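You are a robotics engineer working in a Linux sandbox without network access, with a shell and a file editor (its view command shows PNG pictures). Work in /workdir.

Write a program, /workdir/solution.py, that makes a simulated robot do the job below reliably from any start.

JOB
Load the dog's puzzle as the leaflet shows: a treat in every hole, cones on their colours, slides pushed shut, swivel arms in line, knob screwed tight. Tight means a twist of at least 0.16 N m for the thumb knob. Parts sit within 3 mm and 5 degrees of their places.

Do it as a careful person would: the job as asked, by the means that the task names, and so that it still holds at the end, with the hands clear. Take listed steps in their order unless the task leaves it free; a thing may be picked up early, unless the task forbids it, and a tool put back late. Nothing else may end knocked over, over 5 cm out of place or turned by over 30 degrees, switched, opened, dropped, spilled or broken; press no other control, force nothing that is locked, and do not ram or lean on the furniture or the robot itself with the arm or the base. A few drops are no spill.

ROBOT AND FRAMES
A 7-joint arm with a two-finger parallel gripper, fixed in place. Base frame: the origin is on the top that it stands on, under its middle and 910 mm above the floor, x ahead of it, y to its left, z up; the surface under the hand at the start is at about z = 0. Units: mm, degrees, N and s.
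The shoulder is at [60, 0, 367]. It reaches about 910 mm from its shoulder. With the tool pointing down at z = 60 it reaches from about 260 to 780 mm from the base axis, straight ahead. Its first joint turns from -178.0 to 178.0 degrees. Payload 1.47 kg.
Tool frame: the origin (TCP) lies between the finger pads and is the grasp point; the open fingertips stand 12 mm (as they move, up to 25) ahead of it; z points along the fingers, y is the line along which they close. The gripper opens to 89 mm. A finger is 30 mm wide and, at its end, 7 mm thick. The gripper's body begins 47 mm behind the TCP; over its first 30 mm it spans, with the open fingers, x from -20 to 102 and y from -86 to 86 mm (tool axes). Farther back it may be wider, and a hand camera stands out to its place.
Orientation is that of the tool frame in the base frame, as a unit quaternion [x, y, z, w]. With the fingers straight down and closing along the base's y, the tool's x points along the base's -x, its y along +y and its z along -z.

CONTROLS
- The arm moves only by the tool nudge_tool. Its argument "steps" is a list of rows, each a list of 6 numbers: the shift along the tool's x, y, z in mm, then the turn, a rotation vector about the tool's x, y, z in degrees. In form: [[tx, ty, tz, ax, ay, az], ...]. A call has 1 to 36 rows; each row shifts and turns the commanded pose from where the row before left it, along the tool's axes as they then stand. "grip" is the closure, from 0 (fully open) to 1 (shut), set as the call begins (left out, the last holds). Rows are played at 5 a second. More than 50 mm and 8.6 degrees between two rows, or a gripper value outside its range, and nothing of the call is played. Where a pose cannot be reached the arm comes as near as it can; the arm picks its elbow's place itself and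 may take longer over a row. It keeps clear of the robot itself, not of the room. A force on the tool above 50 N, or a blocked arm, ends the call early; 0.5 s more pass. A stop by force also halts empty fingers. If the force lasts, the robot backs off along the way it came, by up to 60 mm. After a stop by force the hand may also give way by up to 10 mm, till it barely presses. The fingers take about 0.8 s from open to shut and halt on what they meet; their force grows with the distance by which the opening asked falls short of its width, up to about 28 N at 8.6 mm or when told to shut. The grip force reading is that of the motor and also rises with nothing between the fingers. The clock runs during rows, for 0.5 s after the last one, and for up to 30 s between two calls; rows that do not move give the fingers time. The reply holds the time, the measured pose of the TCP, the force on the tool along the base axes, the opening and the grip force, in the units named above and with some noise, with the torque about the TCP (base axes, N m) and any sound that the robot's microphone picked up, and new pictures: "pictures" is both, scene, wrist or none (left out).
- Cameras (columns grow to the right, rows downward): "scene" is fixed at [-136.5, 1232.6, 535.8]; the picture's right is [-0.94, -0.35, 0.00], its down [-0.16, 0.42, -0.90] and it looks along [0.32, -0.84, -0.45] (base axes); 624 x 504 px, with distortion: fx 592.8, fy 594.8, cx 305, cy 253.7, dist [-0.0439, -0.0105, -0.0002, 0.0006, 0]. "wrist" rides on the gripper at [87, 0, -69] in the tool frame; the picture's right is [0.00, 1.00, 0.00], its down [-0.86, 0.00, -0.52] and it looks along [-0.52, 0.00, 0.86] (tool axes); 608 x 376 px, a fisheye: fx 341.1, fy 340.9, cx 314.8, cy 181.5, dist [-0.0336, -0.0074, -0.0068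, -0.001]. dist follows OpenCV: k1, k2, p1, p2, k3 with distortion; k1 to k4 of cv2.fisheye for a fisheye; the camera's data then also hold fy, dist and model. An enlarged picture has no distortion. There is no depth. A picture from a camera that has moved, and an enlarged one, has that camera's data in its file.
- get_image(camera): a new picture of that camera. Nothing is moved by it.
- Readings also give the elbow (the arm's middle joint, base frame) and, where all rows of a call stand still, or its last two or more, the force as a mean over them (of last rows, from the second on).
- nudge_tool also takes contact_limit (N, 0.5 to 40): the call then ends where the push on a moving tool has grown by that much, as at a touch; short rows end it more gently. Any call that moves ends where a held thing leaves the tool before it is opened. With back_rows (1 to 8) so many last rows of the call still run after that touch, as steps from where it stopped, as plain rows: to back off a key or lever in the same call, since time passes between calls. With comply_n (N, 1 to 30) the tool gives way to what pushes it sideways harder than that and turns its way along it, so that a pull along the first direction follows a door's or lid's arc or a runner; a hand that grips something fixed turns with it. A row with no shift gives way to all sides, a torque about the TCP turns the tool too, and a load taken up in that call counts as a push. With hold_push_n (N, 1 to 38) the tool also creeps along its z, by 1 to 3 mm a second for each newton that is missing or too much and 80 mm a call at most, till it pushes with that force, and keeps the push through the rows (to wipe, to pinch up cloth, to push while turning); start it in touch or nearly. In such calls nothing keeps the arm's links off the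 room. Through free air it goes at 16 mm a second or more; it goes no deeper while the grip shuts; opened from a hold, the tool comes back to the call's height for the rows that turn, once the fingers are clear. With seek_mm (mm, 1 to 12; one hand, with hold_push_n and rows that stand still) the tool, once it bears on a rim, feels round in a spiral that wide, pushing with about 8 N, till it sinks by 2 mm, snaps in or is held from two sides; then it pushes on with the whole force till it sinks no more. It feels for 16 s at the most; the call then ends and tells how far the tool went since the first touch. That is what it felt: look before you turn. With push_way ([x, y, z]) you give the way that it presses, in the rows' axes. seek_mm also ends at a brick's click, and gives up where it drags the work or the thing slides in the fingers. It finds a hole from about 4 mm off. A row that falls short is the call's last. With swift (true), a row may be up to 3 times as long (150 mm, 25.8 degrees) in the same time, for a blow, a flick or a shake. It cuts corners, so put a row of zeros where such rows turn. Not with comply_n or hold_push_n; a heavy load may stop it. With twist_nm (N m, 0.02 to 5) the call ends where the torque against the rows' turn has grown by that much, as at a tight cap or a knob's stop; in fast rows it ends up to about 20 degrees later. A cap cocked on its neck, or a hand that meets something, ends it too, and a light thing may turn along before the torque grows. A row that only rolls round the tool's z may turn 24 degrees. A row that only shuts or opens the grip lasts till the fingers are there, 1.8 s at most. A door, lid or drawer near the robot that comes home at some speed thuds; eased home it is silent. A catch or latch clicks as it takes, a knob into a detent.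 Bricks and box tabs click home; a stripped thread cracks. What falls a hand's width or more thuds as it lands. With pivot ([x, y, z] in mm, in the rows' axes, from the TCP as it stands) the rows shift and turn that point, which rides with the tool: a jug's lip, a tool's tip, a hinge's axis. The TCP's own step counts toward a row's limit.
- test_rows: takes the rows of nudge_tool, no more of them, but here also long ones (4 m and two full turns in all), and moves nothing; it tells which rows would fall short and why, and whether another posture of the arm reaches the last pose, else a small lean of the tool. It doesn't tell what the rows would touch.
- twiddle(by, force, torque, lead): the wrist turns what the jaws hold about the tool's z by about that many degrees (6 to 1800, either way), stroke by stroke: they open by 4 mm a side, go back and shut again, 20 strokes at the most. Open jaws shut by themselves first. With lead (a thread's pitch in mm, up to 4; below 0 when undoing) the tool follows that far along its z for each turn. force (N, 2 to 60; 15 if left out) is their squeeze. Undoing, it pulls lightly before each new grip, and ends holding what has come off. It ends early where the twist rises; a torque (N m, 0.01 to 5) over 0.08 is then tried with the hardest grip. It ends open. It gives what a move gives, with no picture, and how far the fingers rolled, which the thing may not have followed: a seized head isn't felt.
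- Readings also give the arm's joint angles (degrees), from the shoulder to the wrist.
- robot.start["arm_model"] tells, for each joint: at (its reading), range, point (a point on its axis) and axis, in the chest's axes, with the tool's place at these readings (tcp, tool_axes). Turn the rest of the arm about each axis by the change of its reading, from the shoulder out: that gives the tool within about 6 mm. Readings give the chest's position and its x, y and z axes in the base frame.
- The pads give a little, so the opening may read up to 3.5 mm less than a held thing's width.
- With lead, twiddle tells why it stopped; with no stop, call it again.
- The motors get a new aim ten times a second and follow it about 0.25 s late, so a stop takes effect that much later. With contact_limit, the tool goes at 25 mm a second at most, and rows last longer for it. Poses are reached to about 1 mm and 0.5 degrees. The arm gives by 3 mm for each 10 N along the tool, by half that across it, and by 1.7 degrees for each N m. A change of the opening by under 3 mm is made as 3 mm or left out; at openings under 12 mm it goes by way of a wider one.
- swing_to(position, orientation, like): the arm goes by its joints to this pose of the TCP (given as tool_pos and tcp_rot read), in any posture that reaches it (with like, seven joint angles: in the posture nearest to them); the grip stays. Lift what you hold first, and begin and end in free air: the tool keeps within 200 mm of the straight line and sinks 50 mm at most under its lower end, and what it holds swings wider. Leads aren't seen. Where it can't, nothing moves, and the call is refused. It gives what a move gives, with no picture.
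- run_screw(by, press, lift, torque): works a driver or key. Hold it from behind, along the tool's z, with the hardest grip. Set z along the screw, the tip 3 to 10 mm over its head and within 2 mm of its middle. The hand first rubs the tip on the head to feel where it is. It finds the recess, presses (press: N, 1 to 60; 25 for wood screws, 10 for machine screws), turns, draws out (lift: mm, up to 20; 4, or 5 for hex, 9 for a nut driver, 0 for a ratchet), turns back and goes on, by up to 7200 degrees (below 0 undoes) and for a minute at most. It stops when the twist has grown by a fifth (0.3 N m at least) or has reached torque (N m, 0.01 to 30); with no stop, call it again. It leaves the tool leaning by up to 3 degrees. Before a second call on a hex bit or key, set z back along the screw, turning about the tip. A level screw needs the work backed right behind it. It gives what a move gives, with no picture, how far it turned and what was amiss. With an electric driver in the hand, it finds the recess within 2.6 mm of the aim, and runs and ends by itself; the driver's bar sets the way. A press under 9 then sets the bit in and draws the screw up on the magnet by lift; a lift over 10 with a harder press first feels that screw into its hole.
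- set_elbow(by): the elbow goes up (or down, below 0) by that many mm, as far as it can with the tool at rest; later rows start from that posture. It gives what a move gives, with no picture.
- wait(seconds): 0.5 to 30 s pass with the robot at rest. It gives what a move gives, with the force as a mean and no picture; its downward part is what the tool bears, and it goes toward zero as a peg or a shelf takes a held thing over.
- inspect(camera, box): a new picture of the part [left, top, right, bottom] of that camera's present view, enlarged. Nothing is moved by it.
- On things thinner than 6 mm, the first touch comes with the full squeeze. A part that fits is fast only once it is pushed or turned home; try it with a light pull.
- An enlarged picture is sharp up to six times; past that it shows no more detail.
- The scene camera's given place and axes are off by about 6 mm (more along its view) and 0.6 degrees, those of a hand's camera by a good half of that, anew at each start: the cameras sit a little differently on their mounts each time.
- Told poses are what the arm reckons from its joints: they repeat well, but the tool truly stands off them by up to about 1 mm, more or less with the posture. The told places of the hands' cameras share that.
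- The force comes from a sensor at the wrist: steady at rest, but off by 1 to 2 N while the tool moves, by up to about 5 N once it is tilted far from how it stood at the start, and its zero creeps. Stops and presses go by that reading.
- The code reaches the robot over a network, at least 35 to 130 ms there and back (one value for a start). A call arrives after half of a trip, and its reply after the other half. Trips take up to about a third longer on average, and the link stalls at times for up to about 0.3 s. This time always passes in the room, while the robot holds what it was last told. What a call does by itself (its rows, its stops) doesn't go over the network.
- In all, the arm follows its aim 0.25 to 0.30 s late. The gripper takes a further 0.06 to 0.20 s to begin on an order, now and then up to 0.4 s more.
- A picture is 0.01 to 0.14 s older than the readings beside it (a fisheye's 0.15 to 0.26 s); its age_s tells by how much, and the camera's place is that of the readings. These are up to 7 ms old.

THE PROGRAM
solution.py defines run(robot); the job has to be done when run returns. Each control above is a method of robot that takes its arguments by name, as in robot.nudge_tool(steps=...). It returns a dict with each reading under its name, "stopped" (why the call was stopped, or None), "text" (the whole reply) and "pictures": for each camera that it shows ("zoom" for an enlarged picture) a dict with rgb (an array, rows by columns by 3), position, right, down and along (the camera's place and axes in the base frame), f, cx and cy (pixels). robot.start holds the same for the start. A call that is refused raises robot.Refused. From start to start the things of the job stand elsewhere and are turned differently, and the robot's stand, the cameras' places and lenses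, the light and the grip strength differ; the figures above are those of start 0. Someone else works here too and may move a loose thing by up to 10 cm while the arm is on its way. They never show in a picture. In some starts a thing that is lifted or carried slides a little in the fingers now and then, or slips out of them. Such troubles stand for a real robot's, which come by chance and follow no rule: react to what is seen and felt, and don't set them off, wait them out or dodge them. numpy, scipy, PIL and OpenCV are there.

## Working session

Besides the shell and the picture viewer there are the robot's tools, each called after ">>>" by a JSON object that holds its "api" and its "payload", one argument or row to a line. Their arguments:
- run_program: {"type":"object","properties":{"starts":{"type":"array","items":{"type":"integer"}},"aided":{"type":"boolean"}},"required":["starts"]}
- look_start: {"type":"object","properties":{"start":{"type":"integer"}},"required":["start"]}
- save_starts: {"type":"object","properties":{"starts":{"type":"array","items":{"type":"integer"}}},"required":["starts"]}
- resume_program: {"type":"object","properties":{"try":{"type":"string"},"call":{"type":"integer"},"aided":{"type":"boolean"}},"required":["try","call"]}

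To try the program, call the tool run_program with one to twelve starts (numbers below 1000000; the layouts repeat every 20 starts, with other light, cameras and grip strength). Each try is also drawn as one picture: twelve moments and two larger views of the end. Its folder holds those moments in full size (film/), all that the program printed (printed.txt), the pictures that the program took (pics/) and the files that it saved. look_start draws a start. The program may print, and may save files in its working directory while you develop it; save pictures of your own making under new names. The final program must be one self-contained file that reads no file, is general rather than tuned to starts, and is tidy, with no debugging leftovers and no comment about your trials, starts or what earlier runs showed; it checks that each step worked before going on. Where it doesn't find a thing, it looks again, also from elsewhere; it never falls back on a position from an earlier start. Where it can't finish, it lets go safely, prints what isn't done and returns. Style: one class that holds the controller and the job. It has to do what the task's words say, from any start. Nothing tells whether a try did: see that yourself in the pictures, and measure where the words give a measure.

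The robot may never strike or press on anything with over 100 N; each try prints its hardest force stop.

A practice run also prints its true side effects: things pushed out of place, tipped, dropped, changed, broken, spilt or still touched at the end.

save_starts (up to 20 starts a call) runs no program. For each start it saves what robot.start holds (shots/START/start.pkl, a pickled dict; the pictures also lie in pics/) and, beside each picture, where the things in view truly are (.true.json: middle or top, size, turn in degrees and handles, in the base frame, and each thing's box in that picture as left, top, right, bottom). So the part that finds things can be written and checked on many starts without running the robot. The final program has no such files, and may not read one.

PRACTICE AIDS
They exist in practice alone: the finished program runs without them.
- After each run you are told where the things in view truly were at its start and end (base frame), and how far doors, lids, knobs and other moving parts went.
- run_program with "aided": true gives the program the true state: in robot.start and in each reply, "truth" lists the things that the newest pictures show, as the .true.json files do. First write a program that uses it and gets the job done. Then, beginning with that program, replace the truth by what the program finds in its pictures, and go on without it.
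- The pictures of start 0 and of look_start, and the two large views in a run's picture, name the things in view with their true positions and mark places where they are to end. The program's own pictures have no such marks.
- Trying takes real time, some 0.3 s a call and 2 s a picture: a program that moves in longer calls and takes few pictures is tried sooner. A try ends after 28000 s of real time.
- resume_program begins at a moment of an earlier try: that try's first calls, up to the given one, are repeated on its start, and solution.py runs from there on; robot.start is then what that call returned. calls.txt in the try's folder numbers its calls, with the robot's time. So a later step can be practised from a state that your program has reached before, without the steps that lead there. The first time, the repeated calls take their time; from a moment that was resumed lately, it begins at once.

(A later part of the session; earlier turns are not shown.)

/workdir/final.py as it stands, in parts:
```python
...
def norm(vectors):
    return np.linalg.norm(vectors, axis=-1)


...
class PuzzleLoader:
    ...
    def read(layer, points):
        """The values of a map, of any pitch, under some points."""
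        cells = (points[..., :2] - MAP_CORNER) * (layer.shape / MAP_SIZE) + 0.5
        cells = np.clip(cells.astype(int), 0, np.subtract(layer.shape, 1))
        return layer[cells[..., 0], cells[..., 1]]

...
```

```bash
cd /workdir && sed -n 420,830p solution.py
```

```text
                    position=goal[:3, 3].tolist(), like=leg.posture.tolist(),
                    orientation=Rotation.from_matrix(goal[:3, :3]).as_quat().tolist())
                self.aim = self.tool() if self.state['stopped'] else goal
                return not self.state['stopped']
        trail = np.r_[self.aim[None], leg.poses]
        if self.line(leg.poses) if leg.straight and not leg.tight else self.feel(leg.poses, 30, 10):
            return True
        hemmed_in = "robot's body" in self.state['text']
        self.line(trail[max(norm(gap(self.aim, trail)).argmin() - 1, 0)], 5)
        if hemmed_in:
            self.feel(shift(*70 * unit((self.aim[:3, 3] - self.shoulder)[:2])) @ self.aim)
        return False

    def travel(self, *goals):
        """Takes the hand to a pose, of several to the first with an easy way; False if it can't."""
        if len(goals) > 1:
            goals = sorted(goals, key=lambda goal: max(self.route(goal)[0], 100))
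        routes = (self.route(goal)[1] for goal in goals)
        return any(legs and all(self.follow(leg) for leg in legs) for legs in routes)

    def route(self, goal):
        """The cost and the legs of the best way to a pose through free air.

        The empty hand rather climbs over what is in the way; a load is rather carried round it.
        """
        (end,), (reached,) = self.inverse(goal[None])
        if not reached:
            return np.inf, []
        start, top = np.array(self.state['joint angles']), max(self.aim[2, 3], goal[2, 3])
        best, route = np.inf, []
        climb, swerve = (12, 0.08) if self.held else (6, 1.5)
        levels = np.minimum(top + np.arange(0, 360, 40), max(top, 440))
        for extra, level in enumerate([None, *levels]):
            out, home = [(self.aim, start)], [(goal, end)]
            if level is not None:
                out += self.above(self.aim, start, level)
                home[:0] = self.above(goal, end, level)
            for aside in (0, 70, -70, 140, -140, 210, -210):
                cost = climb * extra + swerve * abs(aside)
                if cost < best:
                    stops = out + self.beside(out[-1], home[0], aside) + home
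                    legs = [leg for pair in zip(stops, stops[1:]) for leg in self.legs(*pair)]
                    cost += sum(leg.cost for leg in legs)
                    if cost < best:
                        best, route = cost, legs
        return best, route

    def beside(self, start, end, aside):
        """A waypoint so far to the left of the middle between two stops, if it can be reached."""
        if not aside:
            return []
        joints = (start[1] + end[1]) / 2
        pose = self.forward(joints[None])[0]
        pose[0, :3, 3] = (start[0] + end[0])[:3, 3] / 2
        pose = shift(*aside * unit(np.cross(Z, (end[0] - start[0])[:3, 3]))) @ pose
        postures, reached = self.inverse(pose, joints)
        return [(pose[0], postures[0])] * int(reached[0])

    def above(self, pose, joints, level):
        """A waypoint over a pose at the given level, moved toward mid reach if need be."""
        if level - pose[2, 3] < 15:
            return []
        radial = (pose[:3, 3] - self.shoulder) * [1, 1, 0]
        offsets = np.linspace(0, 1, 9)[:, None] * (430 * unit(radial) - radial)
        poses = shift(offsets[:, 0], offsets[:, 1], level - pose[2, 3]) @ pose
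        postures, reached = self.inverse(poses, joints)
        reached &= self.cramped(postures) <= max(self.cramped(joints[None])[0], 5)
        return [(poses[index], postures[index]) for index in np.flatnonzero(reached)[:1]]

    # ---------------------------------------------------------------- keeping clear

    def likeliest(self, kind):
        """The most credible loose parts of a kind, as many as must still lie about."""
        left = PARTS[kind].count - sum(seat.kind == kind for seat in self.seated)
        left -= bool(self.held and self.held.kind == kind)
        parts = [part for part in self.loose if part.kind == kind]
        return sorted(parts, key=lambda part: -part.merit)[:left]

    def seated_bodies(self, without=None):
        return [(self.base @ seat.pose, body) for seat in self.seated if seat is not without
                for body in PARTS[seat.kind].solids]

    def bodies(self, without=None):
        """The convex bodies of the base and the parts, each with its pose."""
        puzzle = self.base is not None and without is not BASE
        things = [(self.base, BASE)] * puzzle
        things += [(part.pose, model) for kind, model in PARTS.items()
                   for part in self.likeliest(kind) if part is not without]
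        return (self.seated_bodies() * puzzle
                + [(pose, body) for pose, model in things for body in model.solids])

    def stamp(self, heights, pose, body, combine=np.maximum):
        """Enters the upper surface of a placed body in a height map."""
        cells = carry(pose, body.corners)[:, :2] - MAP_CORNER
        low, high = np.clip([cells.min(0), cells.max(0) + 2], 0, MAP_SIZE).astype(int)
        patch = heights[low[0]:high[0], low[1]:high[1]]
        if patch.size:
            inside = self.footprint(body, pose, patch.shape, MAP_CORNER + low, 1)
            normals = body.normals @ pose[:3, :3].T
            upper = normals[:, 2] > 0.2
            spots = np.argwhere(inside) + low + MAP_CORNER - pose[:2, 3]
            tops = (body.offsets[upper] - spots @ normals[upper, :2].T) / normals[upper, 2]
            patch[inside] = combine(patch[inside], pose[2, 3] + tops.min(1))

    def redraw(self, without=None):
        """Draws the height maps: of what can bear a part, and of everything, with margins."""
        heights = self.ground.astype(np.float32)
        if self.base is not None and without is not BASE:
            self.stamp(heights, self.base, SLAB)
            for hollow in (CHANNEL, *RECESSES):
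                self.stamp(heights, self.base, hollow, np.minimum)
        for seat in self.seated:
            if PARTS[seat.kind].span:
                self.stamp(heights, self.base @ seat.pose, PARTS[seat.kind].solids[0])
        self.support, self.heights = heights[::2, ::2].copy(), {}
        for pose, body in self.bodies(without) + [(np.eye(4), body) for body in STAND]:
            if body is not SLAB:
                self.stamp(heights, pose, body)
        for margin, growth, thinning in ((0, 0, 1), (2, 2, 1), (6, 4, 2), (12, 3, 2), (22, 3, 1),
                                         (45, 5, 1)):
            heights = cv2.dilate(heights, self.disc(growth))[::thinning, ::thinning].copy()
            self.heights[margin] = heights

    @staticmethod
    def read(layer, points):
        """The values of a map, of any pitch, under some points."""
        cells = (points[..., :2] - MAP_CORNER) * (layer.shape / MAP_SIZE) + 0.5
        cells = np.clip(cells.astype(int), 0, np.subtract(layer.shape, 1))
        return layer[cells[..., 0], cells[..., 1]]

    def depth(self, margin, points):
        """How far the deepest of the points lies under the height map with that margin."""
        return (self.read(self.heights[margin], points) - points[..., 2]).max(-1)

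    @staticmethod
    def clearance(points, box=PLATE_AND_BELOW):
        """How far the nearest of the points is from a box that stands along the base axes."""
        return norm(points - np.clip(points, box.corners.min(0), box.corners.max(0))).min(-1)

    def crowding(self, points, margin):
        """A cost for points that come within a margin of the bulky things on the counter."""
        room = np.maximum(self.read(self.elbow_room, points), points[..., 2] - CLUTTER_HEIGHT)
        room = room.min(-1)
        return 0.4 * np.maximum(margin - room, 0) + 5 * np.maximum(margin - 22 - room, 0)

    @staticmethod
    def lattice(bodies, spacing, faces=1):
        """Points on the bodies' bounding boxes; each lies on at least so many faces."""
        points = []
        for body in bodies:
            low, high = body.corners.min(0), body.corners.max(0)
            ticks = map(np.linspace, low, high, np.ceil((high - low) / spacing).astype(int) + 1)
            box = np.stack(np.meshgrid(*ticks), -1).reshape(-1, 3)
            points.append(box[((box == low) | (box == high)).sum(1) >= faces])
        return np.vstack(points)

    def hand_points(self, opening):
        """Points on the fingers' ends, and on the rest of the hand."""
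        fingers = self.fingers(opening)
        ends = [points for body in fingers[0:2] + fingers[4:6]
                for points in (body.corners, body.edges[:, :3])]
        return (np.vstack(ends),
                self.lattice(fingers[2:4] + fingers[6:8] + PALM, 19))

    def outer_points(self):
        """Points on the hand as it is and on its load, in the tool frame."""
        points = list(self.hand_points(self.state['gripper_width']))
        if self.held:
            points += [carry(self.held.offset, body.edges[::3, :3])
                       for body in PARTS[self.held.kind].solids]
        return np.vstack(points)

    def slidings(self, points, farthest):
        """The level shifts that some points can make without meeting anything."""
        offsets = np.arange(4, farthest + 1, 4)[:, None] * COMPASS[:, None]
        swept = points + offsets[:, :, None]
        free = (self.depth(0, swept) < -1) & (self.clearance(swept, PLATE) > 1)
        return np.vstack([np.zeros(3), offsets[np.logical_and.accumulate(free, 1)]])

    def lift_off(self):
        """The first poses of a lift; they lead the load out from under the stand's plate."""
        points = carry(self.aim, self.outer_points())
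        points = points[points[:, 2] < np.quantile(points[:, 2], 0.6)]
        for height in (4, 10, 16) if self.clearance(points) < 2.5 else ():
            offsets = self.slidings(points + height * Z, 60)
            offsets = offsets[self.clearance(points + offsets[:, None]) > 6]
            if len(offsets):
                raised = shift(z=height) @ self.aim
                return [raised, shift(*offsets[norm(offsets).argmin()]) @ raised]
        return [shift(z=10) @ self.aim]

    def cramped(self, joints):
        """A cost for postures that twist the wrist or bring the links near the room or the pole."""
        places = self.forward(joints)[1][:, :, None]
        share = np.linspace(0, 1, 5)[:, None]
        upper, fore, wrist = (places[:, a] + share * (places[:, b] - places[:, a])
                              for a, b in ((1, 3), (3, 5), (5, 6)))
        links = np.concatenate([fore[:, 2:], wrist], 1)
        pole = norm(np.concatenate([upper, fore], 1)[..., :2] - POLE).min(1)
        return (5 * np.maximum(POLE_CLEARANCE - pole, 0) + self.crowding(links, 70)
                + 0.5 * np.maximum(self.depth(45, links) + 45, 0)
                + np.maximum(50 - self.clearance(links), 0)
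                + np.maximum(abs(joints[:, 4]) - 70, 0) / 5)

    def hazard(self, poses, joints, rising=False):
        """A cost for poses in which the hand, its load or the arm pass things closely,
        and in which of them there is too little room to move fast."""
        points = carry(poses, self.outer_points())
        plate = self.clearance(points)
        cost = (np.clip(self.depth(22, points) + 20, 0, 20) + self.crowding(points, 30)
                + 10 * np.clip(self.depth(6, points) + 5, 0, 40) + self.cramped(joints)
                + np.maximum(22 - plate, 0) + 50 * np.maximum(6 - plate, 0))
        low = (self.depth(45, points) > -12) | (points[..., 2].min(-1) < PARTS_HEIGHT)
        return cost, (self.crowding(points, 50) > 0) | ((low | (plate < 30)) & (not rising))

    # ---------------------------------------------------------------- pictures

    def eye(self, view):
        """The camera's pose for a picture, with the calibration applied."""
        return view.tool @ self.hand_eye @ view.mount

    def project(self, view, points):
        eye = self.eye(view)
        local = (points - eye[:3, 3]) @ eye[:3, :3]
        if view.fisheye is None:
            scale = 1 / np.maximum(local[..., 2], 1e-3)
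        else:
            off_axis = np.hypot(local[..., 0], local[..., 1]) + 1e-9
            angle = np.arctan2(off_axis, local[..., 2])
            scale = angle * np.polyval(view.fisheye, np.minimum(angle, 1.15) ** 2) / off_axis
        return (view.centre + view.focal * scale[..., None] * local[..., :2]).astype(np.float32)

    def record(self, picture):
        """Keeps a picture together with the state of the hand that took it."""
        camera = shift(*picture['position'])
        camera[:3, :3] = np.c_[picture['right'], picture['down'], picture['along']]
        camera[:3, :3] = Rotation.from_matrix(camera[:3, :3]).as_matrix()
        fisheye = picture.get('model') == 'fisheye'
        tool = self.tool()
        hand = [(tool, body) for body in self.fingers(self.state['gripper_width']) + PALM[:1]]
        if self.held:
            hand += [(tool @ self.held.offset, body) for body in PARTS[self.held.kind].solids]
        return Record(rgb=picture['rgb'], tool=tool, mount=np.linalg.inv(tool) @ camera,
                      hand=hand, blurs={}, masks=None,
                      centre=np.array([picture['cx'], picture['cy']]),
                      focal=np.array([picture['f'], picture.get('fy', picture['f'])]),
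                      fisheye=np.r_[picture['dist'][3::-1], 1] if fisheye else None)

    def settle(self):
        """Lets the arm come to rest; a picture is older than the readings beside it."""
        if self.state is not self.at_rest:
            self.state = self.at_rest = self.robot.wait(seconds=0.6)

    def photo(self):
        self.settle()
        return self.record(self.robot.get_image(camera='wrist')['pictures']['wrist'])

    def close_up(self, points, margin):
        """An enlarged picture of the given points, or the whole view if they are outside it."""
        self.settle()
        self.lens.tool = self.tool()
        pixels = self.project(self.lens, points)
        pad = margin * self.lens.focal[0] / norm(points.mean(0) - self.eye(self.lens)[:3, 3])
        middle = (pixels.min(0) + pixels.max(0)) / 2
        half = max(np.ptp(pixels, axis=0).max() / 2 + pad, 45)
        low = np.maximum(middle - half, 0)
        high = np.minimum(middle + half, self.lens.rgb.shape[1::-1])
        if min(high - low) < 40:
            return self.photo()
        box = [int(edge) for edge in (*low, *high)]
        return self.record(self.robot.inspect(camera='wrist', box=box)['pictures']['zoom'])

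    def silhouette(self, view, bodies, grow=0):
        """The pixels that placed convex bodies cover."""
        mask = np.zeros(view.rgb.shape[:2], np.uint8)
        eye = self.eye(view)
        for pose, body in bodies:
            points = carry(pose, body.edges[:, :3])
            points = points[unit(points - eye[:3, 3]) @ eye[:3, 2] > 0.2]
            if len(points) > 2:
                hull = cv2.convexHull(self.project(view, points).round().astype(np.int32))
                cv2.fillConvexPoly(mask, hull, 1)
        return cv2.dilate(mask, self.disc(grow)) > 0

    @staticmethod
    def disc(radius):
        return cv2.getStructuringElement(cv2.MORPH_ELLIPSE, (2 * radius + 1, 2 * radius + 1))

    def colours(self, view):
        """How much each pixel of a wide picture looks like each material, from 0 to 1.

        Red minus blue in linear light is the main cue, since glare leaves it unchanged.
        """
        if view.masks is None:
            light = (cv2.GaussianBlur(view.rgb.astype(np.float32), (0, 0), 0.8) / 255) ** 2.2
            red, green, blue = np.moveaxis(light * self.balance + 2e-4, 2, 0)
            hue = (green - blue) / np.maximum(red - blue, 1e-4)
            reddish = (hue > 0) & (hue < 0.42) & (red > 1.35 * green)
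            plain = reddish & (red < 0.2) & (red > 0.008)
            if plain.mean() > 0.08:
                self.counter_warmth = np.median((red - blue)[plain])
            warmth, bright = (red - blue) / self.counter_warmth, green / self.counter_warmth
            grey = (red < 1.3 * green) & (green < 1.3 * red) & (green < 1.7 * blue)
            view.masks = {
                'red': (red > 6.5 * green) & (hue < 0.08) & (warmth > 1.5),
                'yellow': (green > 6 * blue) & (hue > 0.4) & (red > green) & (warmth > 3),
                'green': (green > 2.1 * red) & (green > 1.5 * blue),
                'blue': (blue > 2.2 * green) & (green > 1.8 * red),
                'brown': (reddish & (hue > 0.08)) * np.float16(np.clip((warmth - 1.2) / 1.3, 0, 1)),
                'white': grey & (bright > 4.5),
                'black': (abs(warmth) < 0.4) & (bright < 1.1) & (red < 1.6 * green),
                'wood': (hue > 0.38) & (hue < 0.72) & (red > 2.1 * blue) & (warmth > 3),
                'mat': (green > 1.15 * red) & (abs(blue / green - 1.4) < 0.55) & (warmth < -0.1),
                'counter': reddish & (warmth < 2.5),
            }
            surface = (view.masks['counter'] | view.masks['mat']).astype(np.uint8)
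            labels, _ = ndimage.label(cv2.morphologyEx(surface, cv2.MORPH_CLOSE, self.disc(1)))
            area = np.bincount(labels.ravel())[labels]
            view.surface = view.masks['counter'] & (area > 8000) | view.masks['mat'] & (area > 100)
            stand = self.silhouette(view, [(np.eye(4), body) for body in STAND + [PLATE]], 1)
            view.usable = ~self.silhouette(view, view.hand, 8) & ~stand & (view.rgb.max(2) > 0)
        return view.masks

    # ---------------------------------------------------------------- fitting models

    @staticmethod
    def hidden(points, eye, bodies):
        """Which points lie behind one of the placed convex bodies."""
        behind = np.zeros(len(points), bool)
        for pose, body in bodies:
            normals = body.normals @ pose[:3, :3].T
            depth = body.offsets - 0.3 - (points - pose[:3, 3]) @ normals.T
            rate = (eye - points) @ normals.T + 1e-9
            enter = np.where(rate < 0, depth / rate, 0).max(1)
            behind |= np.maximum(enter, 0) < np.where(rate > 0, depth / rate, 1).min(1)
        return behind

    def outline(self, model, pose, view, cover):
        """The model's edge points that a picture shows, as rows in the model's frame."""
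        eye = self.eye(view)[:3, 3]
        edges = model.edges
        toward = unit(carry(np.linalg.inv(pose), eye[None]) - edges[:, :3])
        left, right = (toward * edges[:, 6:9]).sum(1), (toward * edges[:, 9:12]).sum(1)
        # A crease beside a face that is seen edge-on can't be told from the outline behind it.
        crease = (np.minimum(left, right) > GRAZING) & (edges[:, 13] > 0)
        edges = edges[(left * right < 0) | crease]
        points = carry(pose, edges[:, :3])
        pixels = self.project(view, points)
        inside = ((pixels > 4) & (pixels < np.array(view.rgb.shape[1::-1]) - 5)).all(1)
        own = [(pose, body) for body in model.solids] if len(model.solids) > 1 else []
        robot = view.hand + [(np.eye(4), PLATE)]
        return edges[inside][~self.hidden(points[inside], eye, own + robot + list(cover))]

    def likeness(self, kind, pose, view, cover):
        """1 if a picture shows a part's colour inside its outline (less if it is dark), else 0."""
        model = PARTS[kind]
        points = self.outline(model, pose, view, cover)[:, :3]
        points = carry(pose, points - (points - model.middle) * [0.25, 0.25, 0.05])
        points = points[~self.hidden(points, self.eye(view)[:3, 3], view.hand + cover)]
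        if len(points) < 4:
            return 1.0
        seen = cv2.remap(self.blurred(view, 3)[0], self.project(view, points)[None], None,
                         cv2.INTER_LINEAR)[0]
        colour = (np.median(seen, 0) / 255) ** 2.2 * self.balance
        return (colour @ TINTS[kind] > 0) * (0.85 if colour.max() < 0.025 else 1.0)

    @staticmethod
    def blurred(view, level):
        """A picture blurred by some half octaves, and the size of the steps in its grain."""
        if level not in view.blurs:
            width = 0.7 * 2 ** (level / 2)
            image = cv2.GaussianBlur(view.rgb + np.float32(2), (0, 0), width)
            span = max(round(2 * width), 1)
            root = np.sqrt(image[::span, ::span])
            view.blurs[level] = image, np.quantile(norm(np.diff(root, axis=0)), 0.3)
        return view.blurs[level]

    def find_edges(self, view, pose, edges, reach):
        """Seeks a colour step across each edge point, within reach mm."""
        points = carry(pose, edges[:, :3])
        sight = points - self.eye(view)[:3, 3]
        run = edges[:, 12:13] * edges[:, 3:6] @ pose[:3, :3].T
        across = np.cross(unit(sight), run)
        length = norm(across)
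        across = unit(across)
        pixel = norm(sight).mean() / view.focal[0]
        stride = max(reach / 7, 0.4 * pixel, 0.08)
        blur = max(0, int(round(2 * np.log2(stride / pixel))) + 1)
        image, grain = self.blurred(view, blur)
        ticks = np.arange(-9, 10) * stride
        probes = points[:, None] + ticks[:, None] * across[:, None]
        profile = np.mean([cv2.remap(image, self.project(view, probes + side * run[:, None]), None,
                                     cv2.INTER_LINEAR, borderMode=cv2.BORDER_REPLICATE)
                           for side in (-0.33, 0, 0.33)], 0)
        profile /= 2 * np.sqrt(profile.mean(1, keepdims=True))     # so that dark edges count too
        change = norm(profile[:, 2:] - profile[:, :-2])
        summit = (change[:, 1:-1] >= change[:, :-2]) & (change[:, 1:-1] > change[:, 2:])
        merit = summit * np.sqrt(change[:, 1:-1]) * np.exp(-(np.arange(-7, 8) / 6.5) ** 2)
        row, best = np.arange(len(points)), merit.argmax(1)
        before, peak, after = change[row, best], change[row, best + 1], change[row, best + 2]
        fraction = 0.5 * (before - after) / np.minimum(before - 2 * peak + after, -1e-6)
        offset = ticks[best + 2] + stride * np.clip(fraction, -0.5, 0.5)
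        trust = summit[row, best] * np.clip((peak - 0.04 - 2 * grain) / (0.1 + 2 * grain), 0, 1)
        return Record(points=points, sight=sight, across=across, offset=offset, trust=trust,
                      length=length, stride=stride, pixel=pixel)

    def fit(self, model, pose, views, reaches=(5, 3, 2, 1.2, 0.8), slack=(9,) * 6, cover=(),
            axes=np.eye(3), calibrate=False):
        """Moves a model until its edges lie on those in the pictures.

        slack is how far the pose may stray, in shifts along and turns about the given axes.
```

```bash
cd /workdir && ls runs/061_start208 && ls runs/061_start208/film | head -20 && cat > check_end.py <<'EOF'
import numpy as np, sys, re
text = open(sys.argv[1]).read()
want = {'red cone':[(-110,5,49)],'yellow cone':[(-110,70,49)],'green cone':[(110,70,49)],'blue cone':[(110,5,49)],
        'slide cover':[(80,-66,40),(-80,-66,40)],'swivel arm':[(0,40,46),(0,40,69)],'swivel cover':[(0,40,86)],'thumb knob':[(0,40,104)]}
for line in text.strip().split('\n'):
    s, rest = line.split(' ',1)
    items = re.findall(r'([a-z ]+?) middle \[([^\]]+)\], turned (-?[\d.]+)', rest)
    items = [(n.strip(), np.array(eval(p)), float(a)) for n,p,a in items]
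    _, b, ba = [i for i in items if 'base' in i[0]][0]
    c, sn = np.cos(np.radians(ba)), np.sin(np.radians(ba))
    worst = (0,''); wa = 0; count=0
    for n,p,a in items:
        if n in want:
            d = p-b; q = np.array([c*d[0]+sn*d[1], -sn*d[0]+c*d[1], p[2]])
            e = min(np.linalg.norm(q-w) for w in want[n]); worst=max(worst,(round(e,1),n)); count+=1
            if 'cone' not in n and 'knob' not in n: wa=max(wa,abs((a-ba+90)%180-90))
    print(s, count, 'parts; worst', worst, 'angle', wa, 'treats visible', sum('treat' in i[0] for i in items))
EOF
cat > end061.txt <<'EOF'
200 dog puzzle base middle [270.0, 185.0, 52.0], turned -90.0 degrees; red cone middle [275.0, 295.0, 49.0], turned 146.0 degrees; yellow cone middle [340.0, 294.0, 49.0], turned 126.0 degrees; green cone middle [341.0, 75.0, 49.0], turned -156.0 degrees; blue cone middle [275.0, 75.0, 49.0], turned -113.0 degrees; slide cover middle [203.0, 266.0, 40.0], turned -90.0 degrees; slide cover middle [205.0, 104.0, 40.0], turned -90.0 degrees; swivel arm middle [310.0, 185.0, 46.0], turned -90.0 degrees; swivel arm middle [310.0, 186.0, 69.0], turned 90.0 degrees; swivel cover middle [309.0, 185.0, 86.0], turned -90.0 degrees; thumb knob middle [310.0, 185.0, 104.0], turned -9.0 degrees
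201 dog puzzle base middle [283.0, 131.0, 52.0], turned -86.0 degrees; red cone middle [282.0, 242.0, 49.0], turned -10.0 degrees; yellow cone middle [347.0, 245.0, 49.0], turned 33.0 degrees; green cone middle [359.0, 25.0, 49.0], turned -8.0 degrees; blue cone middle [295.0, 22.0, 49.0], turned -34.0 degrees; slide cover middle [222.0, 46.0, 40.0], turned -86.0 degrees; slide cover middle [212.0, 208.0, 40.0], turned 94.0 degrees; swivel arm middle [323.0, 134.0, 46.0], turned -86.0 degrees; swivel arm middle [323.0, 134.0, 69.0], turned -87.0 degrees; swivel cover middle [324.0, 134.0, 86.0], turned -86.0 degrees; thumb knob middle [323.0, 134.0, 104.0], turned -170.0 degrees
202 dog puzzle base middle [246.0, 91.0, 52.0], turned -94.0 degrees; red cone middle [259.0, 200.0, 49.0], turned 35.0 degrees; yellow cone middle [324.0, 195.0, 49.0], turned 81.0 degrees; green cone middle [308.0, -24.0, 49.0], turned 28.0 degrees; blue cone middle [243.0, -19.0, 49.0], turned 67.0 degrees; slide cover middle [185.0, 176.0, 40.0], turned 86.0 degrees; slide cover middle [174.0, 15.0, 40.0], turned 86.0 degrees; swivel arm middle [285.0, 88.0, 46.0], turned -94.0 degrees; swivel arm middle [286.0, 88.0, 69.0], turned 86.0 degrees; swivel cover middle [286.0, 88.0, 86.0], turned 86.0 degrees; thumb knob middle [286.0, 88.0, 104.0], turned -4.0 degrees
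203 dog puzzle base middle [232.0, 233.0, 52.0], turned -90.0 degrees; red cone middle [238.0, 343.0, 49.0], turned -147.0 degrees; yellow cone middle [303.0, 343.0, 49.0], turned 31.0 degrees; green cone middle [302.0, 123.0, 49.0], turned 39.0 degrees; blue cone middle [236.0, 124.0, 49.0], turned 171.0 degrees; slide cover middle [167.0, 315.0, 40.0], turned 90.0 degrees; slide cover middle [166.0, 153.0, 40.0], turned 90.0 degrees; swivel arm middle [272.0, 233.0, 69.0], turned -90.0 degrees; swivel arm middle [272.0, 233.0, 46.0], turned 90.0 degrees; swivel cover middle [272.0, 233.0, 86.0], turned -91.0 degrees; thumb knob middle [272.0, 233.0, 104.0], turned 116.0 degrees
204 dog puzzle base middle [261.0, -136.0, 52.0], turned -138.0 degrees; red cone middle [346.0, -67.0, 49.0], turned -155.0 degrees; yellow cone middle [390.0, -114.0, 49.0], turned -13.0 degrees; green cone middle [226.0, -262.0, 49.0], turned 119.0 degrees; blue cone middle [183.0, -214.0, 49.0], turned 72.0 degrees; slide cover middle [276.0, -32.0, 40.0], turned -138.0 degrees; slide cover middle [157.0, -142.0, 40.0], turned 42.0 degrees; swivel arm middle [287.0, -166.0, 46.0], turned -138.0 degrees; swivel arm middle [288.0, -166.0, 69.0], turned -138.0 degrees; swivel cover middle [287.0, -166.0, 86.0], turned 42.0 degrees; thumb knob middle [288.0, -166.0, 104.0], turned 58.0 degrees
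205 dog puzzle base middle [270.0, 186.0, 52.0], turned -90.0 degrees; red cone middle [275.0, 296.0, 49.0], turned -115.0 degrees; yellow cone middle [340.0, 296.0, 49.0], turned 92.0 degrees; green cone middle [340.0, 75.0, 49.0], turned 24.0 degrees; blue cone middle [274.0, 76.0, 49.0], turned 38.0 degrees; slide cover middle [203.0, 266.0, 40.0], turned 90.0 degrees; slide cover middle [204.0, 104.0, 40.0], turned 90.0 degrees; swivel arm middle [309.0, 185.0, 69.0], turned 90.0 degrees; swivel arm middle [310.0, 186.0, 46.0], turned -90.0 degrees; swivel cover middle [310.0, 186.0, 86.0], turned 90.0 degrees; thumb knob middle [310.0, 186.0, 104.0], turned -169.0 degrees
206 dog puzzle base middle [313.0, 127.0, 52.0], turned -89.0 degrees; red cone middle [315.0, 238.0, 49.0], turned -137.0 degrees; yellow cone middle [381.0, 239.0, 49.0], turned -103.0 degrees; green cone middle [385.0, 19.0, 49.0], turned 113.0 degrees; blue cone middle [321.0, 18.0, 49.0], turned 12.0 degrees; slide cover middle [246.0, 207.0, 40.0], turned -89.0 degrees; slide cover middle [250.0, 45.0, 40.0], turned 91.0 degrees; swivel arm middle [353.0, 128.0, 46.0], turned -88.0 degrees; swivel arm middle [353.0, 128.0, 69.0], turned -89.0 degrees; swivel cover middle [352.0, 128.0, 86.0], turned -89.0 degrees; thumb knob middle [353.0, 128.0, 104.0], turned 89.0 degrees
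207 dog puzzle base middle [278.0, 145.0, 52.0], turned -80.0 degrees; red cone middle [263.0, 255.0, 49.0], turned -154.0 degrees; yellow cone middle [327.0, 266.0, 49.0], turned 64.0 degrees; green cone middle [367.0, 49.0, 49.0], turned -39.0 degrees; blue cone middle [303.0, 38.0, 49.0], turned 144.0 degrees; slide cover middle [199.0, 213.0, 40.0], turned 100.0 degrees; slide cover middle [228.0, 54.0, 40.0], turned -80.0 degrees; swivel arm middle [317.0, 152.0, 69.0], turned -80.0 degrees; swivel arm middle [318.0, 152.0, 46.0], turned 100.0 degrees; swivel cover middle [318.0, 152.0, 86.0], turned -80.0 degrees; thumb knob middle [317.0, 152.0, 104.0], turned 76.0 degrees
208 dog puzzle base middle [266.0, -117.0, 52.0], turned -130.0 degrees; red cone middle [341.0, -35.0, 49.0], turned 22.0 degrees; yellow cone middle [390.0, -77.0, 49.0], turned 57.0 degrees; green cone middle [251.0, -247.0, 49.0], turned 142.0 degrees; blue cone middle [200.0, -206.0, 49.0], turned -110.0 degrees; slide cover middle [164.0, -138.0, 40.0], turned -130.0 degrees; slide cover middle [267.0, -12.0, 40.0], turned -130.0 degrees; swivel arm middle [298.0, -143.0, 46.0], turned 51.0 degrees; swivel arm middle [297.0, -142.0, 69.0], turned -130.0 degrees; swivel cover middle [298.0, -143.0, 86.0], turned 50.0 degrees; thumb knob middle [297.0, -143.0, 104.0], turned 84.0 degrees
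209 dog puzzle base middle [265.0, 98.0, 52.0], turned -87.0 degrees; red cone middle [265.0, 209.0, 49.0], turned -128.0 degrees; yellow cone middle [329.0, 211.0, 49.0], turned -161.0 degrees; green cone middle [342.0, -7.0, 49.0], turned -96.0 degrees; blue cone middle [276.0, -12.0, 49.0], turned -154.0 degrees; slide cover middle [195.0, 175.0, 40.0], turned 93.0 degrees; slide cover middle [205.0, 14.0, 40.0], turned -87.0 degrees; swivel arm middle [305.0, 100.0, 69.0], turned 93.0 degrees; swivel arm middle [305.0, 100.0, 46.0], turned -87.0 degrees; swivel cover middle [306.0, 100.0, 86.0], turned -87.0 degrees; thumb knob middle [305.0, 100.0, 104.0], turned -34.0 degrees
EOF
python check_end.py end061.txt; for d in runs/061_*; do echo $d; grep -i twiddle $d/calls.txt | tail -1 | cut -c1-260; done
```

```text
calls.txt
film
film.png
pics
printed.txt
solution.py
00_0s.png
01_47s.png
02_115s.png
03_185s.png
04_292s.png
05_446s.png
06_678s.png
07_847s.png
08_1047s.png
09_1294s.png
10_1595s.png
11_1958s.png
200 10 parts; worst (np.float64(1.4), 'slide cover') angle 0 treats visible 0
201 10 parts; worst (np.float64(1.9), 'yellow cone') angle 1.0 treats visible 0
202 10 parts; worst (np.float64(1.0), 'yellow cone') angle 0 treats visible 0
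203 10 parts; worst (np.float64(2.2), 'slide cover') angle 1.0 treats visible 0
204 10 parts; worst (np.float64(1.6), 'slide cover') angle 0 treats visible 0
205 10 parts; worst (np.float64(2.0), 'slide cover') angle 0 treats visible 0
206 10 parts; worst (np.float64(1.8), 'slide cover') angle 1.0 treats visible 0
207 10 parts; worst (np.float64(1.3), 'slide cover') angle 0 treats visible 0
208 10 parts; worst (np.float64(2.2), 'green cone') angle 1.0 treats visible 0
209 10 parts; worst (np.float64(1.8), 'slide cover') angle 0 treats visible 0
runs/061_start200
927 1532.4 s twiddle
runs/061_start201
1103 1936.5 s twiddle
runs/061_start202
958 1619.6 s twiddle
runs/061_start203
1044 1719.5 s twiddle
runs/061_start204
947 1516.3 s twiddle
runs/061_start205
1007 1596.2 s twiddle
runs/061_start206
926 1559.3 s twiddle
runs/061_start207
1022 1805.4 s twiddle
runs/061_start208
1169 1948.9 s twiddle
runs/061_start209
1264 2166.3 s twiddle
```

View /workdir/runs/061_start208/film.png

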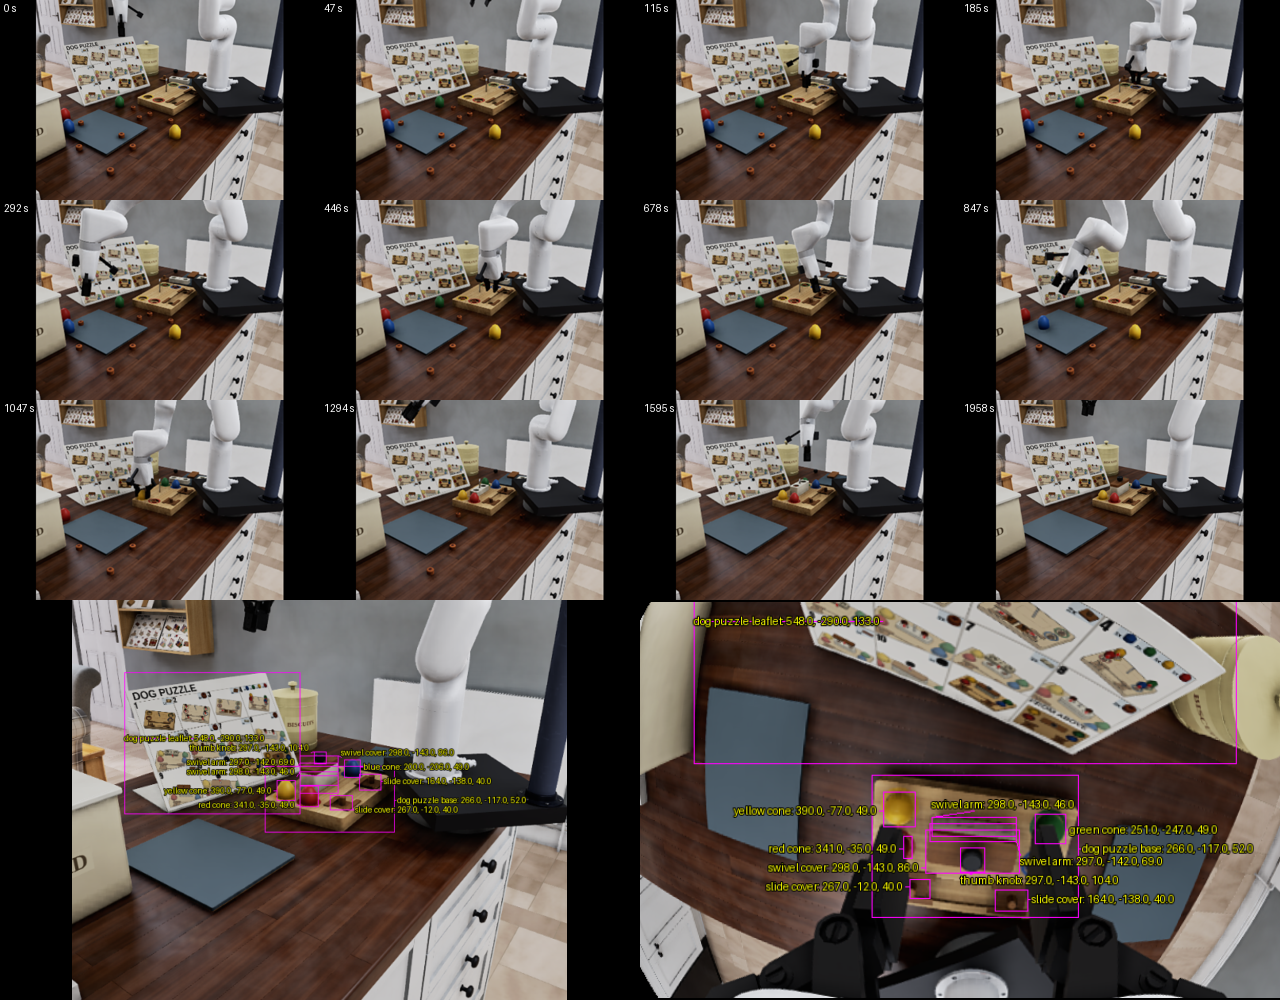

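```bash
cd /workdir && sed -n 1560,2026p solution.py
```

```text
        sunk = -1 if seat.rim == POST_TOP else min(seat.rim - seat.pose[2, 3], model.side[1]) - 1.5
        cover = [(pose, block(-70, 70, -70, 70, -30, sunk))]
        cover += [(self.base, body) for body in BASE.solids[1:]]
        if seat.kind != 'treat':            # the models have no cups to look into
            cover += self.seated_bodies(seat)
        if any(other.kind == 'lid' for other in self.seated):
            cover.append((self.base, JOINT))
        view = self.close_up(carry(pose, model.corners), 10)
        turns = turn(Z, np.arange(0, 360, 30)) if model.round else ()
        level = [pose, *(pose @ spin @ shift(x=3) for spin in turns[::2])]
        level += [pose @ turn(Z, angle) for angle in (5, -5, 10, -10, 16, -16) if model.span]
        leaning = [pose @ spin @ shift(x=aside) @ leant(model, lean) for spin in turns
                   for lean, aside in ((20, -5), (20, 0), (40, 3), (65, 3), (90, 1), (90, 4))]
        fair = FAIR_FIT + 0.07 * (seat.kind == 'slide')     # the treat under it has a like outline
        best, sighted = 0.0, None
        for starts, sway, least in ((level, 2, fair), (leaning, 20, GOOD_FIT)):
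            for start in starts:
                found, score = self.fit_part(seat.kind, start, [view], (4, 3, 2, 1.2, 0.8, 0.6),
                                             slack=(4, 4, 2, sway, sway, sway + 4), cover=cover)
                score *= self.likeness(seat.kind, found, view, cover)
                if score > max(best, least):
                    best, sighted = score, found
                if best > GOOD_FIT:
                    return sighted
        return sighted

    def check(self, seat):
        """Looks at a seat, in doubt from three sides. Returns the part seen there, if any, with its
        misfit: how far it is off, where 1 is just right and infinity not seen at all."""
        model, views = PARTS[seat.kind], []
        part = Record(kind=seat.kind, pose=self.base @ seat.pose, merit=2.0, misses=0,
                      misfit=np.inf)
        play = (5.5, 4, 10) if seat.kind == 'treat' else (2.5, 2.5, 3.5)
        for look in range(3):
            stay = look == 0 and norm((self.aim - part.pose)[:2, 3]) < 70
            if not stay and not self.travel(*self.viewpoints(part, views)):
                break
            views.append(Record(tool=self.tool(), mount=self.lens.mount))
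            self.see_base()
            pose = self.see_seat(seat)
            if pose is not None:
                off = gap(self.base @ seat.pose, pose)
                swivel = tilt(pose) if model.round else norm(off[3:])
                misfit = max(np.divide((norm(off[:2]), abs(off[2]), swivel), play))
                if misfit < part.misfit:
                    part.pose, part.misfit = pose, misfit
            if part.misfit < 1:
                break
        return part

    # ---------------------------------------------------------------- handling parts

    def approach(self, goal):
        """Takes the hand to a pose near its work; notes what can't be had."""
        way = gap(self.aim, goal)
        near = norm(way[:2]) < 12 and norm(way[3:]) < 12
        arrived = self.feel(goal, force=8) if near else self.travel(goal)
        if not arrived and (self.held is None or self.gripping(PARTS[self.held.kind])):
            self.balked.append(goal)
        return arrived

    def lower(self, goal, press=0.0):
        """Feels down to a tool pose, and by press mm beyond; whether it got there."""
        if self.aim[2, 3] - goal[2, 3] < 20 or self.feel(shift(z=12) @ goal, 4, 5):
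            self.feel(shift(z=-press) @ goal, 2, 4)
        return self.tool()[2, 3] - goal[2, 3] < 2.5

    def seat_down(self, seat, entry, seek):
        """Lowers the held part into its seat; once it has entered, it may rub on the way.

        With seek, a part that lands on the rim is led round in a small spiral till it drops in.
        """
        goal, press = self.carrying(entry), {'treat': 0, 'knob': 4}.get(seat.kind, 1)
        for _ in range(4):
            goal[:2, 3] = self.aim[:2, 3]
            if self.lower(goal, press):
                return self.holding()
            outside = (self.tool() @ self.held.offset)[2, 3] > seat.rim - 4
            if not self.holding() or (outside and not seek):
                break
            if outside:
                self.state = self.robot.nudge_tool(steps=[[0.0] * 6] * 5, hold_push_n=5, seek_mm=2,
                                                   push_way=(-self.aim[2, :3]).tolist())
                self.aim, seek = self.tool(), False
                self.line(shift(z=2) @ self.aim)
        return False

    def pick(self, part, plan):
        """Grasps a part as planned and lifts it."""
        model, hold = PARTS[part.kind], plan.spin @ plan.hold
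        self.open_to(model.width + PLAY)
        hand = self.outer_points()
        entry = max((hold, hold @ shift(z=-RUN_UP)),
                    key=lambda pose: min(self.clearance(carry(part.pose @ pose, hand)), 11))
        lowest = carry(part.pose @ entry, hand)[:, 2].min()
        hover = shift(z=max(carry(part.pose, model.corners)[:, 2].max() + 22 - lowest, 0))
        if not self.approach(hover @ part.pose @ entry):
            return False
        view = self.close_up(carry(part.pose, model.corners), 12)
        pose, score = self.fit_part(part.kind, part.pose, [view], (4, 3, 2, 1.2, 0.8, 0.6),
                                    slack=(4, 4, 0.5, 0.1, 0.1, 0.1 if model.round else 3),
                                    cover=self.neighbours(part))
        if score < FAIR_FIT:
            return False
        if not (self.approach(hover @ pose @ entry) and self.lower(pose @ hold)):
            self.balked.append(pose @ hold)
            self.line(hover @ pose @ entry, 15)
            return False
        for extra in (0, 0.5, 0.8):
            self.open_to(model.width - model.squeeze - extra)
            if self.gripping(model):
                break
            self.open_to(model.width + PLAY)
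        else:
            self.balked.append(pose @ hold)
            self.line(hover @ pose @ entry, 15)
            return False
        self.held = Record(kind=part.kind, offset=np.linalg.inv(plan.hold))
        self.loose = [other for other in self.loose if other is not part]
        self.redraw()
        if not any(self.feel(self.lift_off(), force=10) for _ in range(2)):
            self.loose.append(part)
            self.redraw()
            self.let_go()
            return False
        edges = carry(self.aim @ self.held.offset, model.edges[:, :3])
        self.rise(max(self.depth(6, edges) + 10, 35))
        return True

    def let_go(self):
        self.open_to(PARTS[self.held.kind].width + PLAY - 1)
        self.held = None
        way = self.lift_off()
        self.line([*way, shift(z=35) @ way[-1]], 15)

    def carrying(self, pose, height=None):
        """The tool pose that puts the held part in a pose, or over it with its foot at a height."""
        if height is not None:
            lowest = carry(pose, PARTS[self.held.kind].corners)[:, 2].min()
            pose = shift(z=max(height - lowest, 0.5)) @ pose
        return pose @ np.linalg.inv(self.held.offset)

    def line_up(self, seat, entry):
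        """Brings the held part over its seat, measuring both; returns its exact entry, or None."""
        low = self.carrying(entry, seat.rim + 18)
        stops = [low]
        if norm(gap(self.aim, low)[:3]) > 40:
            joints, level = self.inverse(low[None])[0][0], low[2, 3] + POST_TOP - seat.rim
            stops[:0] = [pose for pose, _ in self.above(low, joints, level)]
        for stop in stops:
            if not self.approach(stop):
                return None
            if not self.see_base():
                self.find_base()
                return None
        self.redraw()
        if not (self.holding() and self.see_held()):
            return None
        entry = self.best_put(self.target(seat))
        if entry is None or norm(gap(self.aim, self.carrying(entry))[3:]) > 6:
            return None
        return entry

    def place(self, seat):
        """Sets the held part in its seat and lets go of it; if it won't go in, it stays held."""
        offsets = [(0, 0), (0, 0), (0, 0.8), (0, -0.8), (0.9, 0), (-0.9, 0), (0, 0), (0, 0)]
        for _ in range(len(offsets) + 3):
            if not (offsets and self.holding()):
                break
            entry = self.best_put(self.target(seat))
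            if entry is None:
                break
            entry = self.line_up(seat, entry)
            if entry is None:
                continue
            entry = shift(*self.base[:3, :2] @ offsets.pop(0)) @ entry
            over = self.carrying(entry, seat.rim + 3)
            if self.approach(over):
                self.trim(over)
                if self.seat_down(seat, entry, seek=len(offsets) < 2 and seat.kind != 'treat'):
                    if seat.kind == 'knob':
                        self.tighten(seat)
                    else:
                        self.let_go()
                    if seat.kind == 'slide':
                        self.push_shut(seat, entry)
                    return
            self.line(shift(z=max(over[2, 3] - self.aim[2, 3], 0)) @ self.aim, 8)
            self.rise(15)

    def push_shut(self, seat, entry):
        """Pushes a slide along its channel from its entry, till it is seen at the end."""
        self.open_to(PLAY)
        run = carry(np.linalg.inv(self.base @ seat.pose), entry[None, :3, 3])[0, 0]
        for _ in range(4):
            home = self.base @ seat.pose @ turn(Z, 0 if run < 0 else 180)
            hold = self.best_stroke(self.pushes(), home @ shift(x=-abs(run) - 10), home, PLAY)
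            if hold is None:
                return
            start, near, beyond = home @ shift(x=np.array([-abs(run) - 6, -8, 9])) @ hold
            if self.approach(shift(z=30) @ start) and self.lower(start):
                if any(self.feel(near, 5, 8) for _ in range(2)):
                    self.feel(beyond, 1, 4)
                self.feel(shift(*-8 * home[:3, 0]) @ self.aim)
            else:
                self.balked.append(start)
            self.rise(45)
            if self.check(seat).misfit < 1:
                return

    def tighten(self, seat):
        """Screws the knob down till it takes the twist, centring the open hand between the runs."""
        model = PARTS[seat.kind]
        grip = self.base @ seat.pose @ shift(z=model.side[0] + 2 + self.fingertip(model.width))
        for angle in (360, *[720] * 7):
            self.state = self.robot.twiddle(by=angle, force=20, torque=KNOB_TWIST, lead=KNOB_LEAD)
            self.aim = self.tool()
            self.tight = 'torque asked' in (self.state['stopped'] or '')
            if self.tight:
                break
            self.feel(shift(*(grip - self.aim)[:3, 3]) @ self.aim, 2, 4)
        self.held = None
        self.rise(45)

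    def stroke(self, part, start, run, press):
        """Draws the shut fingertips along a level line past a part, pressing down with a force."""
        self.redraw(part)
        hold = self.best_stroke(self.presses(), shift(*start), shift(*start + run), 0)
        self.redraw()
        self.open_to(0)
        if hold is not None and self.approach(shift(*start + 30 * Z) @ hold):
            self.trim(self.aim)
            if self.lower(shift(*start) @ hold):
                if press:
                    way = dict(hold_push_n=press, push_way=(-self.aim[2, :3]).tolist())
                    self.state = self.robot.nudge_tool(steps=[[0.0] * 6] * 5, **way)
                    self.aim = self.tool()
                    self.line(shift(*run) @ self.aim, max(norm(run) / 30, 1), **way)
                    self.aim = self.tool()
                else:
                    self.feel(shift(*run) @ self.aim, 3, 4)
            self.rise(40)

    def drag(self, part, run):
        """Drags a part by a level shift with the fingertips on its top."""
        corners = carry(part.pose, PARTS[part.kind].corners)
        start = corners[corners[:, 2] > corners[:, 2].max() - 1.5].mean(0)
        if norm(run) > 1:
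            self.stroke(part, start + 1.5 * Z, run, 3)
            part.pose = shift(*run / 2) @ part.pose     # it may have followed, or not

    def coax(self, part, seat):
        """Helps a treat that sits askew into its hole: drags it off the rim, or tips it upright."""
        middle, axis = self.middle(part), part.pose[:3, 2]
        inward = ((self.base @ seat.pose)[:3, 3] - middle) * [1, 1, 0]
        if abs(axis[2]) > 0.85:
            self.drag(part, inward + 6 * unit(inward))
        else:
            sense = -axis[2] if abs(axis[2]) > 0.3 else axis @ inward
            way = np.sign(sense) * unit(axis * [1, 1, 0])
            top = carry(part.pose, PARTS[part.kind].corners)[:, 2].max()
            self.stroke(part, np.r_[middle[:2], top - 2.5] - 30 * way, 32 * way, 0)

    def make_room(self):
        """Draws the base out a little by its bare post, if open seats lie by the robot's stand."""
        seats = np.array([seat.pose[:3, 3] for seat in islice(leaflet(), len(self.seated), None)])
        bare = not any(seat.rim == POST_TOP for seat in self.seated)
        while bare and self.leeway >= 6 and self.clearance(carry(self.base, seats)) < 20:
            self.redraw(BASE)
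            rim = carry(self.base, SLAB.edges[SLAB.edges[:, 2] == 0, :3] + 5 * Z)
            offsets = self.slidings(rim, self.leeway)
            room = self.clearance(carry(self.base, seats) + offsets[:, None])
            cost = (norm(offsets) + abs(offsets @ self.base[:3, 0]) / 2
                    + 5 * np.maximum(35 - room, 0) + self.crowding(rim + offsets[:, None], 40))
            self.leeway -= max(self.draw_base(offsets[cost.argmin()]), 3)
            if not self.see_base():
                self.find_base()
            self.redraw()

    def draw_base(self, offset):
        """Shifts the base by its post; returns how far it went."""
        grips = shift(0, POST_Y, POST_TOP - 17) @ turn(Z, np.arange(0, 360, 15)) @ FLIP
        hold = self.best_stroke(grips, self.base, shift(*offset) @ self.base, 3 * PLAY)
        self.redraw()
        if hold is None or norm(offset) < 1:
            return 0
        self.open_to(3 * PLAY)
        if not (self.approach(shift(z=70) @ self.base @ hold) and self.see_base()):
            return 0
        grip, went = self.base @ hold, np.zeros(2)
        if self.approach(shift(z=70) @ grip) and self.lower(grip):
            self.open_to(0)
            self.feel(shift(*offset) @ grip, 2, 30)
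            self.open_to(3 * PLAY)
            went = (self.tool() - grip)[:2, 3]
            self.base = shift(*went) @ self.base
        self.rise(70)
        return norm(went)

    def set_aside(self):
        """Sets the held part down on a free spot; it is then a loose part again."""
        kind = self.held.kind
        for attempt in range(5):
            if not self.holding():
                break
            self.see_held()
            spot = self.best_put(self.spare_target(PARTS[kind], self.aim @ self.held.offset))
            if spot is None:
                break
            goal = self.carrying(spot)
            if not (self.approach(shift(z=40) @ goal) and self.holding()):
                continue
            self.see_held()
            if attempt < 2 and norm(gap(goal, self.carrying(spot))[3:]) > 6:
                continue
            goal[:3, 3] += (spot - goal @ self.held.offset)[:3, 3]
            self.lower(goal, 1.5 if kind == 'treat' else 6)
            if self.tool()[2, 3] - goal[2, 3] < 10 and self.holding():
                self.loose.append(Record(kind=kind, pose=spot, merit=2.0, misses=0))
                self.let_go()
                self.redraw()
                return True
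            self.balked.append(goal)
            self.rise(40)
        return False

    def abandon(self):
        """Lowers the held part as it is, till it touches something, and lets go of it there."""
        corners = carry(self.aim @ self.held.offset, PARTS[self.held.kind].corners)
        self.feel(shift(z=self.depth(0, corners) - 3) @ self.aim)
        self.let_go()

    # ---------------------------------------------------------------- the job

    def look_round(self, offset):
        """Surveys the counter anew and lists the loose parts."""
        self.open_to(FULL_OPENING)
        views = self.survey(offset)
        if self.base is None and not self.calibrate(views):
            self.base = None
            return False
        self.loose = [part for part in self.loose if part.merit > CREDIBLE]
        self.chart(views)
        self.take_stock(views)
        return True

    def occupies(self, part, seat):
        return self.apart(part, self.base @ seat.pose) < 20

    def fetch(self, seat):
        """A loose part for a seat, measured closely, or None; one that is in the way goes first."""
        def urgency(part):
            on_base = self.read(self.support, self.middle(part)) > MAT_HEIGHT
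            return part.merit - part.misses + on_base + 9 * self.occupies(part, seat)

        for offset in (None, 20, 10):
            if offset is not None:
                self.look_round(offset)
            for _ in range(3):
                parts = [part for part in self.likeliest(seat.kind) if part.merit > 0.6]
                if not parts:
                    break
                part = self.study(max(parts, key=urgency))
                if part is not None:
                    return part
        return None

    def bring(self, part, seat, attempt):
        """Takes a part to its seat, or nearer to that; whether it is now there or gone astray."""
        plan = self.plan(part, seat, attempt)
        if plan is None or not self.pick(part, plan):
            part.misses += 0.5
            if part.kind == 'treat' and self.occupies(part, seat):
                self.coax(part, seat)
            elif plan is None or (plan.cost > 80 and part.misses > 0.5):
                self.drag(part, self.roomier(part))
            return False
        if plan.direct:
            self.place(seat)
        if self.holding() and self.set_aside():
            return False
        if self.holding():
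            self.abandon()
        return True

    def fill(self, seat):
        """Fills one seat, beginning anew after each mishap; returns the part's misfit."""
        released = False
        for attempt in range(ATTEMPTS + 1):
            if released or (seat.kind == 'treat' and 'treat' in self.strays):
                part = self.check(seat)
                seen = part.misfit < np.inf
                if seen:
                    self.supersede(part)
                if part.misfit < 1 or (seen and (attempt > 6 or seat.kind in ('slide', 'knob'))):
                    return part.misfit
                self.strays.add(seat.kind)
                if seen:
                    self.loose.append(part)
                    if seat.kind == 'treat' and self.plan(part, seat, 0) is None:
                        self.coax(part, seat)
                        continue
                elif released:
                    self.look_round(0)
            self.make_room()
            if attempt and seat.kind == 'treat':
                self.straighten()
            part = self.fetch(seat) if attempt < ATTEMPTS else None
            if part is None:
                break
            released = self.bring(part, seat, attempt)
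        return np.inf

    def align(self, seat):
        """Turns a swivel arm or the lid into line by pinching its end."""
        model = PARTS[seat.kind]
        grips = (self.base @ seat.pose @ self.spins(model) @ shift(36, 0, model.side[1] - 9) @ FLIP
                 @ shift(z=-self.fingertip(model.width)))
        grip = grips[self.arm_strain(grips).argmin()]
        self.open_to(FULL_OPENING)
        above = shift(z=POST_TOP + 30 - seat.pose[2, 3]) @ grip
        if self.approach(above):
            self.trim(above)
            if self.lower(grip):
                self.open_to(model.width - 1)
                self.open_to(model.width + 2 * PLAY)
            self.line(above, 15)

    def straighten(self):
        """Turns back what has swivelled out of line; returns the misfits of all that can swivel."""
        misfits = {}
        for seat in self.seated:
            if PARTS[seat.kind].span and self.held is None:
                misfits[seat.name] = self.check(seat).misfit
                if misfits[seat.name] > 1:
                    self.align(seat)
                    misfits[seat.name] = self.check(seat).misfit
        return misfits

    def withdraw(self):
        """Sets down what the hand holds and takes the hand clear."""
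        if self.holding() and not self.set_aside() and self.holding():
            self.abandon()
        self.sweep([(heading(self.aim[:3, 3] - self.shoulder), 440, 12)])

    def load(self):
        seats, misfits = list(leaflet()), {}
        try:
            self.line(shift(z=420 - self.aim[2, 3]) @ self.aim)
            if any(self.look_round(offset) for offset in (0, 20)):
                for seat in seats:
                    misfits[seat.name] = self.fill(seat)
                    if misfits[seat.name] == np.inf:
                        break
                    self.seated.append(seat)
                    self.redraw()
            misfits.update(self.straighten())
        except (self.robot.Refused, ValueError) as reason:
            print('The job had to stop:', reason)
        self.withdraw()
        undone = [seat.name for seat in seats
                  if misfits.get(seat.name, np.inf) > 1 or (seat.kind == 'knob' and not self.tight)]
        print('Not done: ' + ', '.join(undone) if undone else 'The puzzle is loaded.')


def run(robot):
    PuzzleLoader(robot).load()
```

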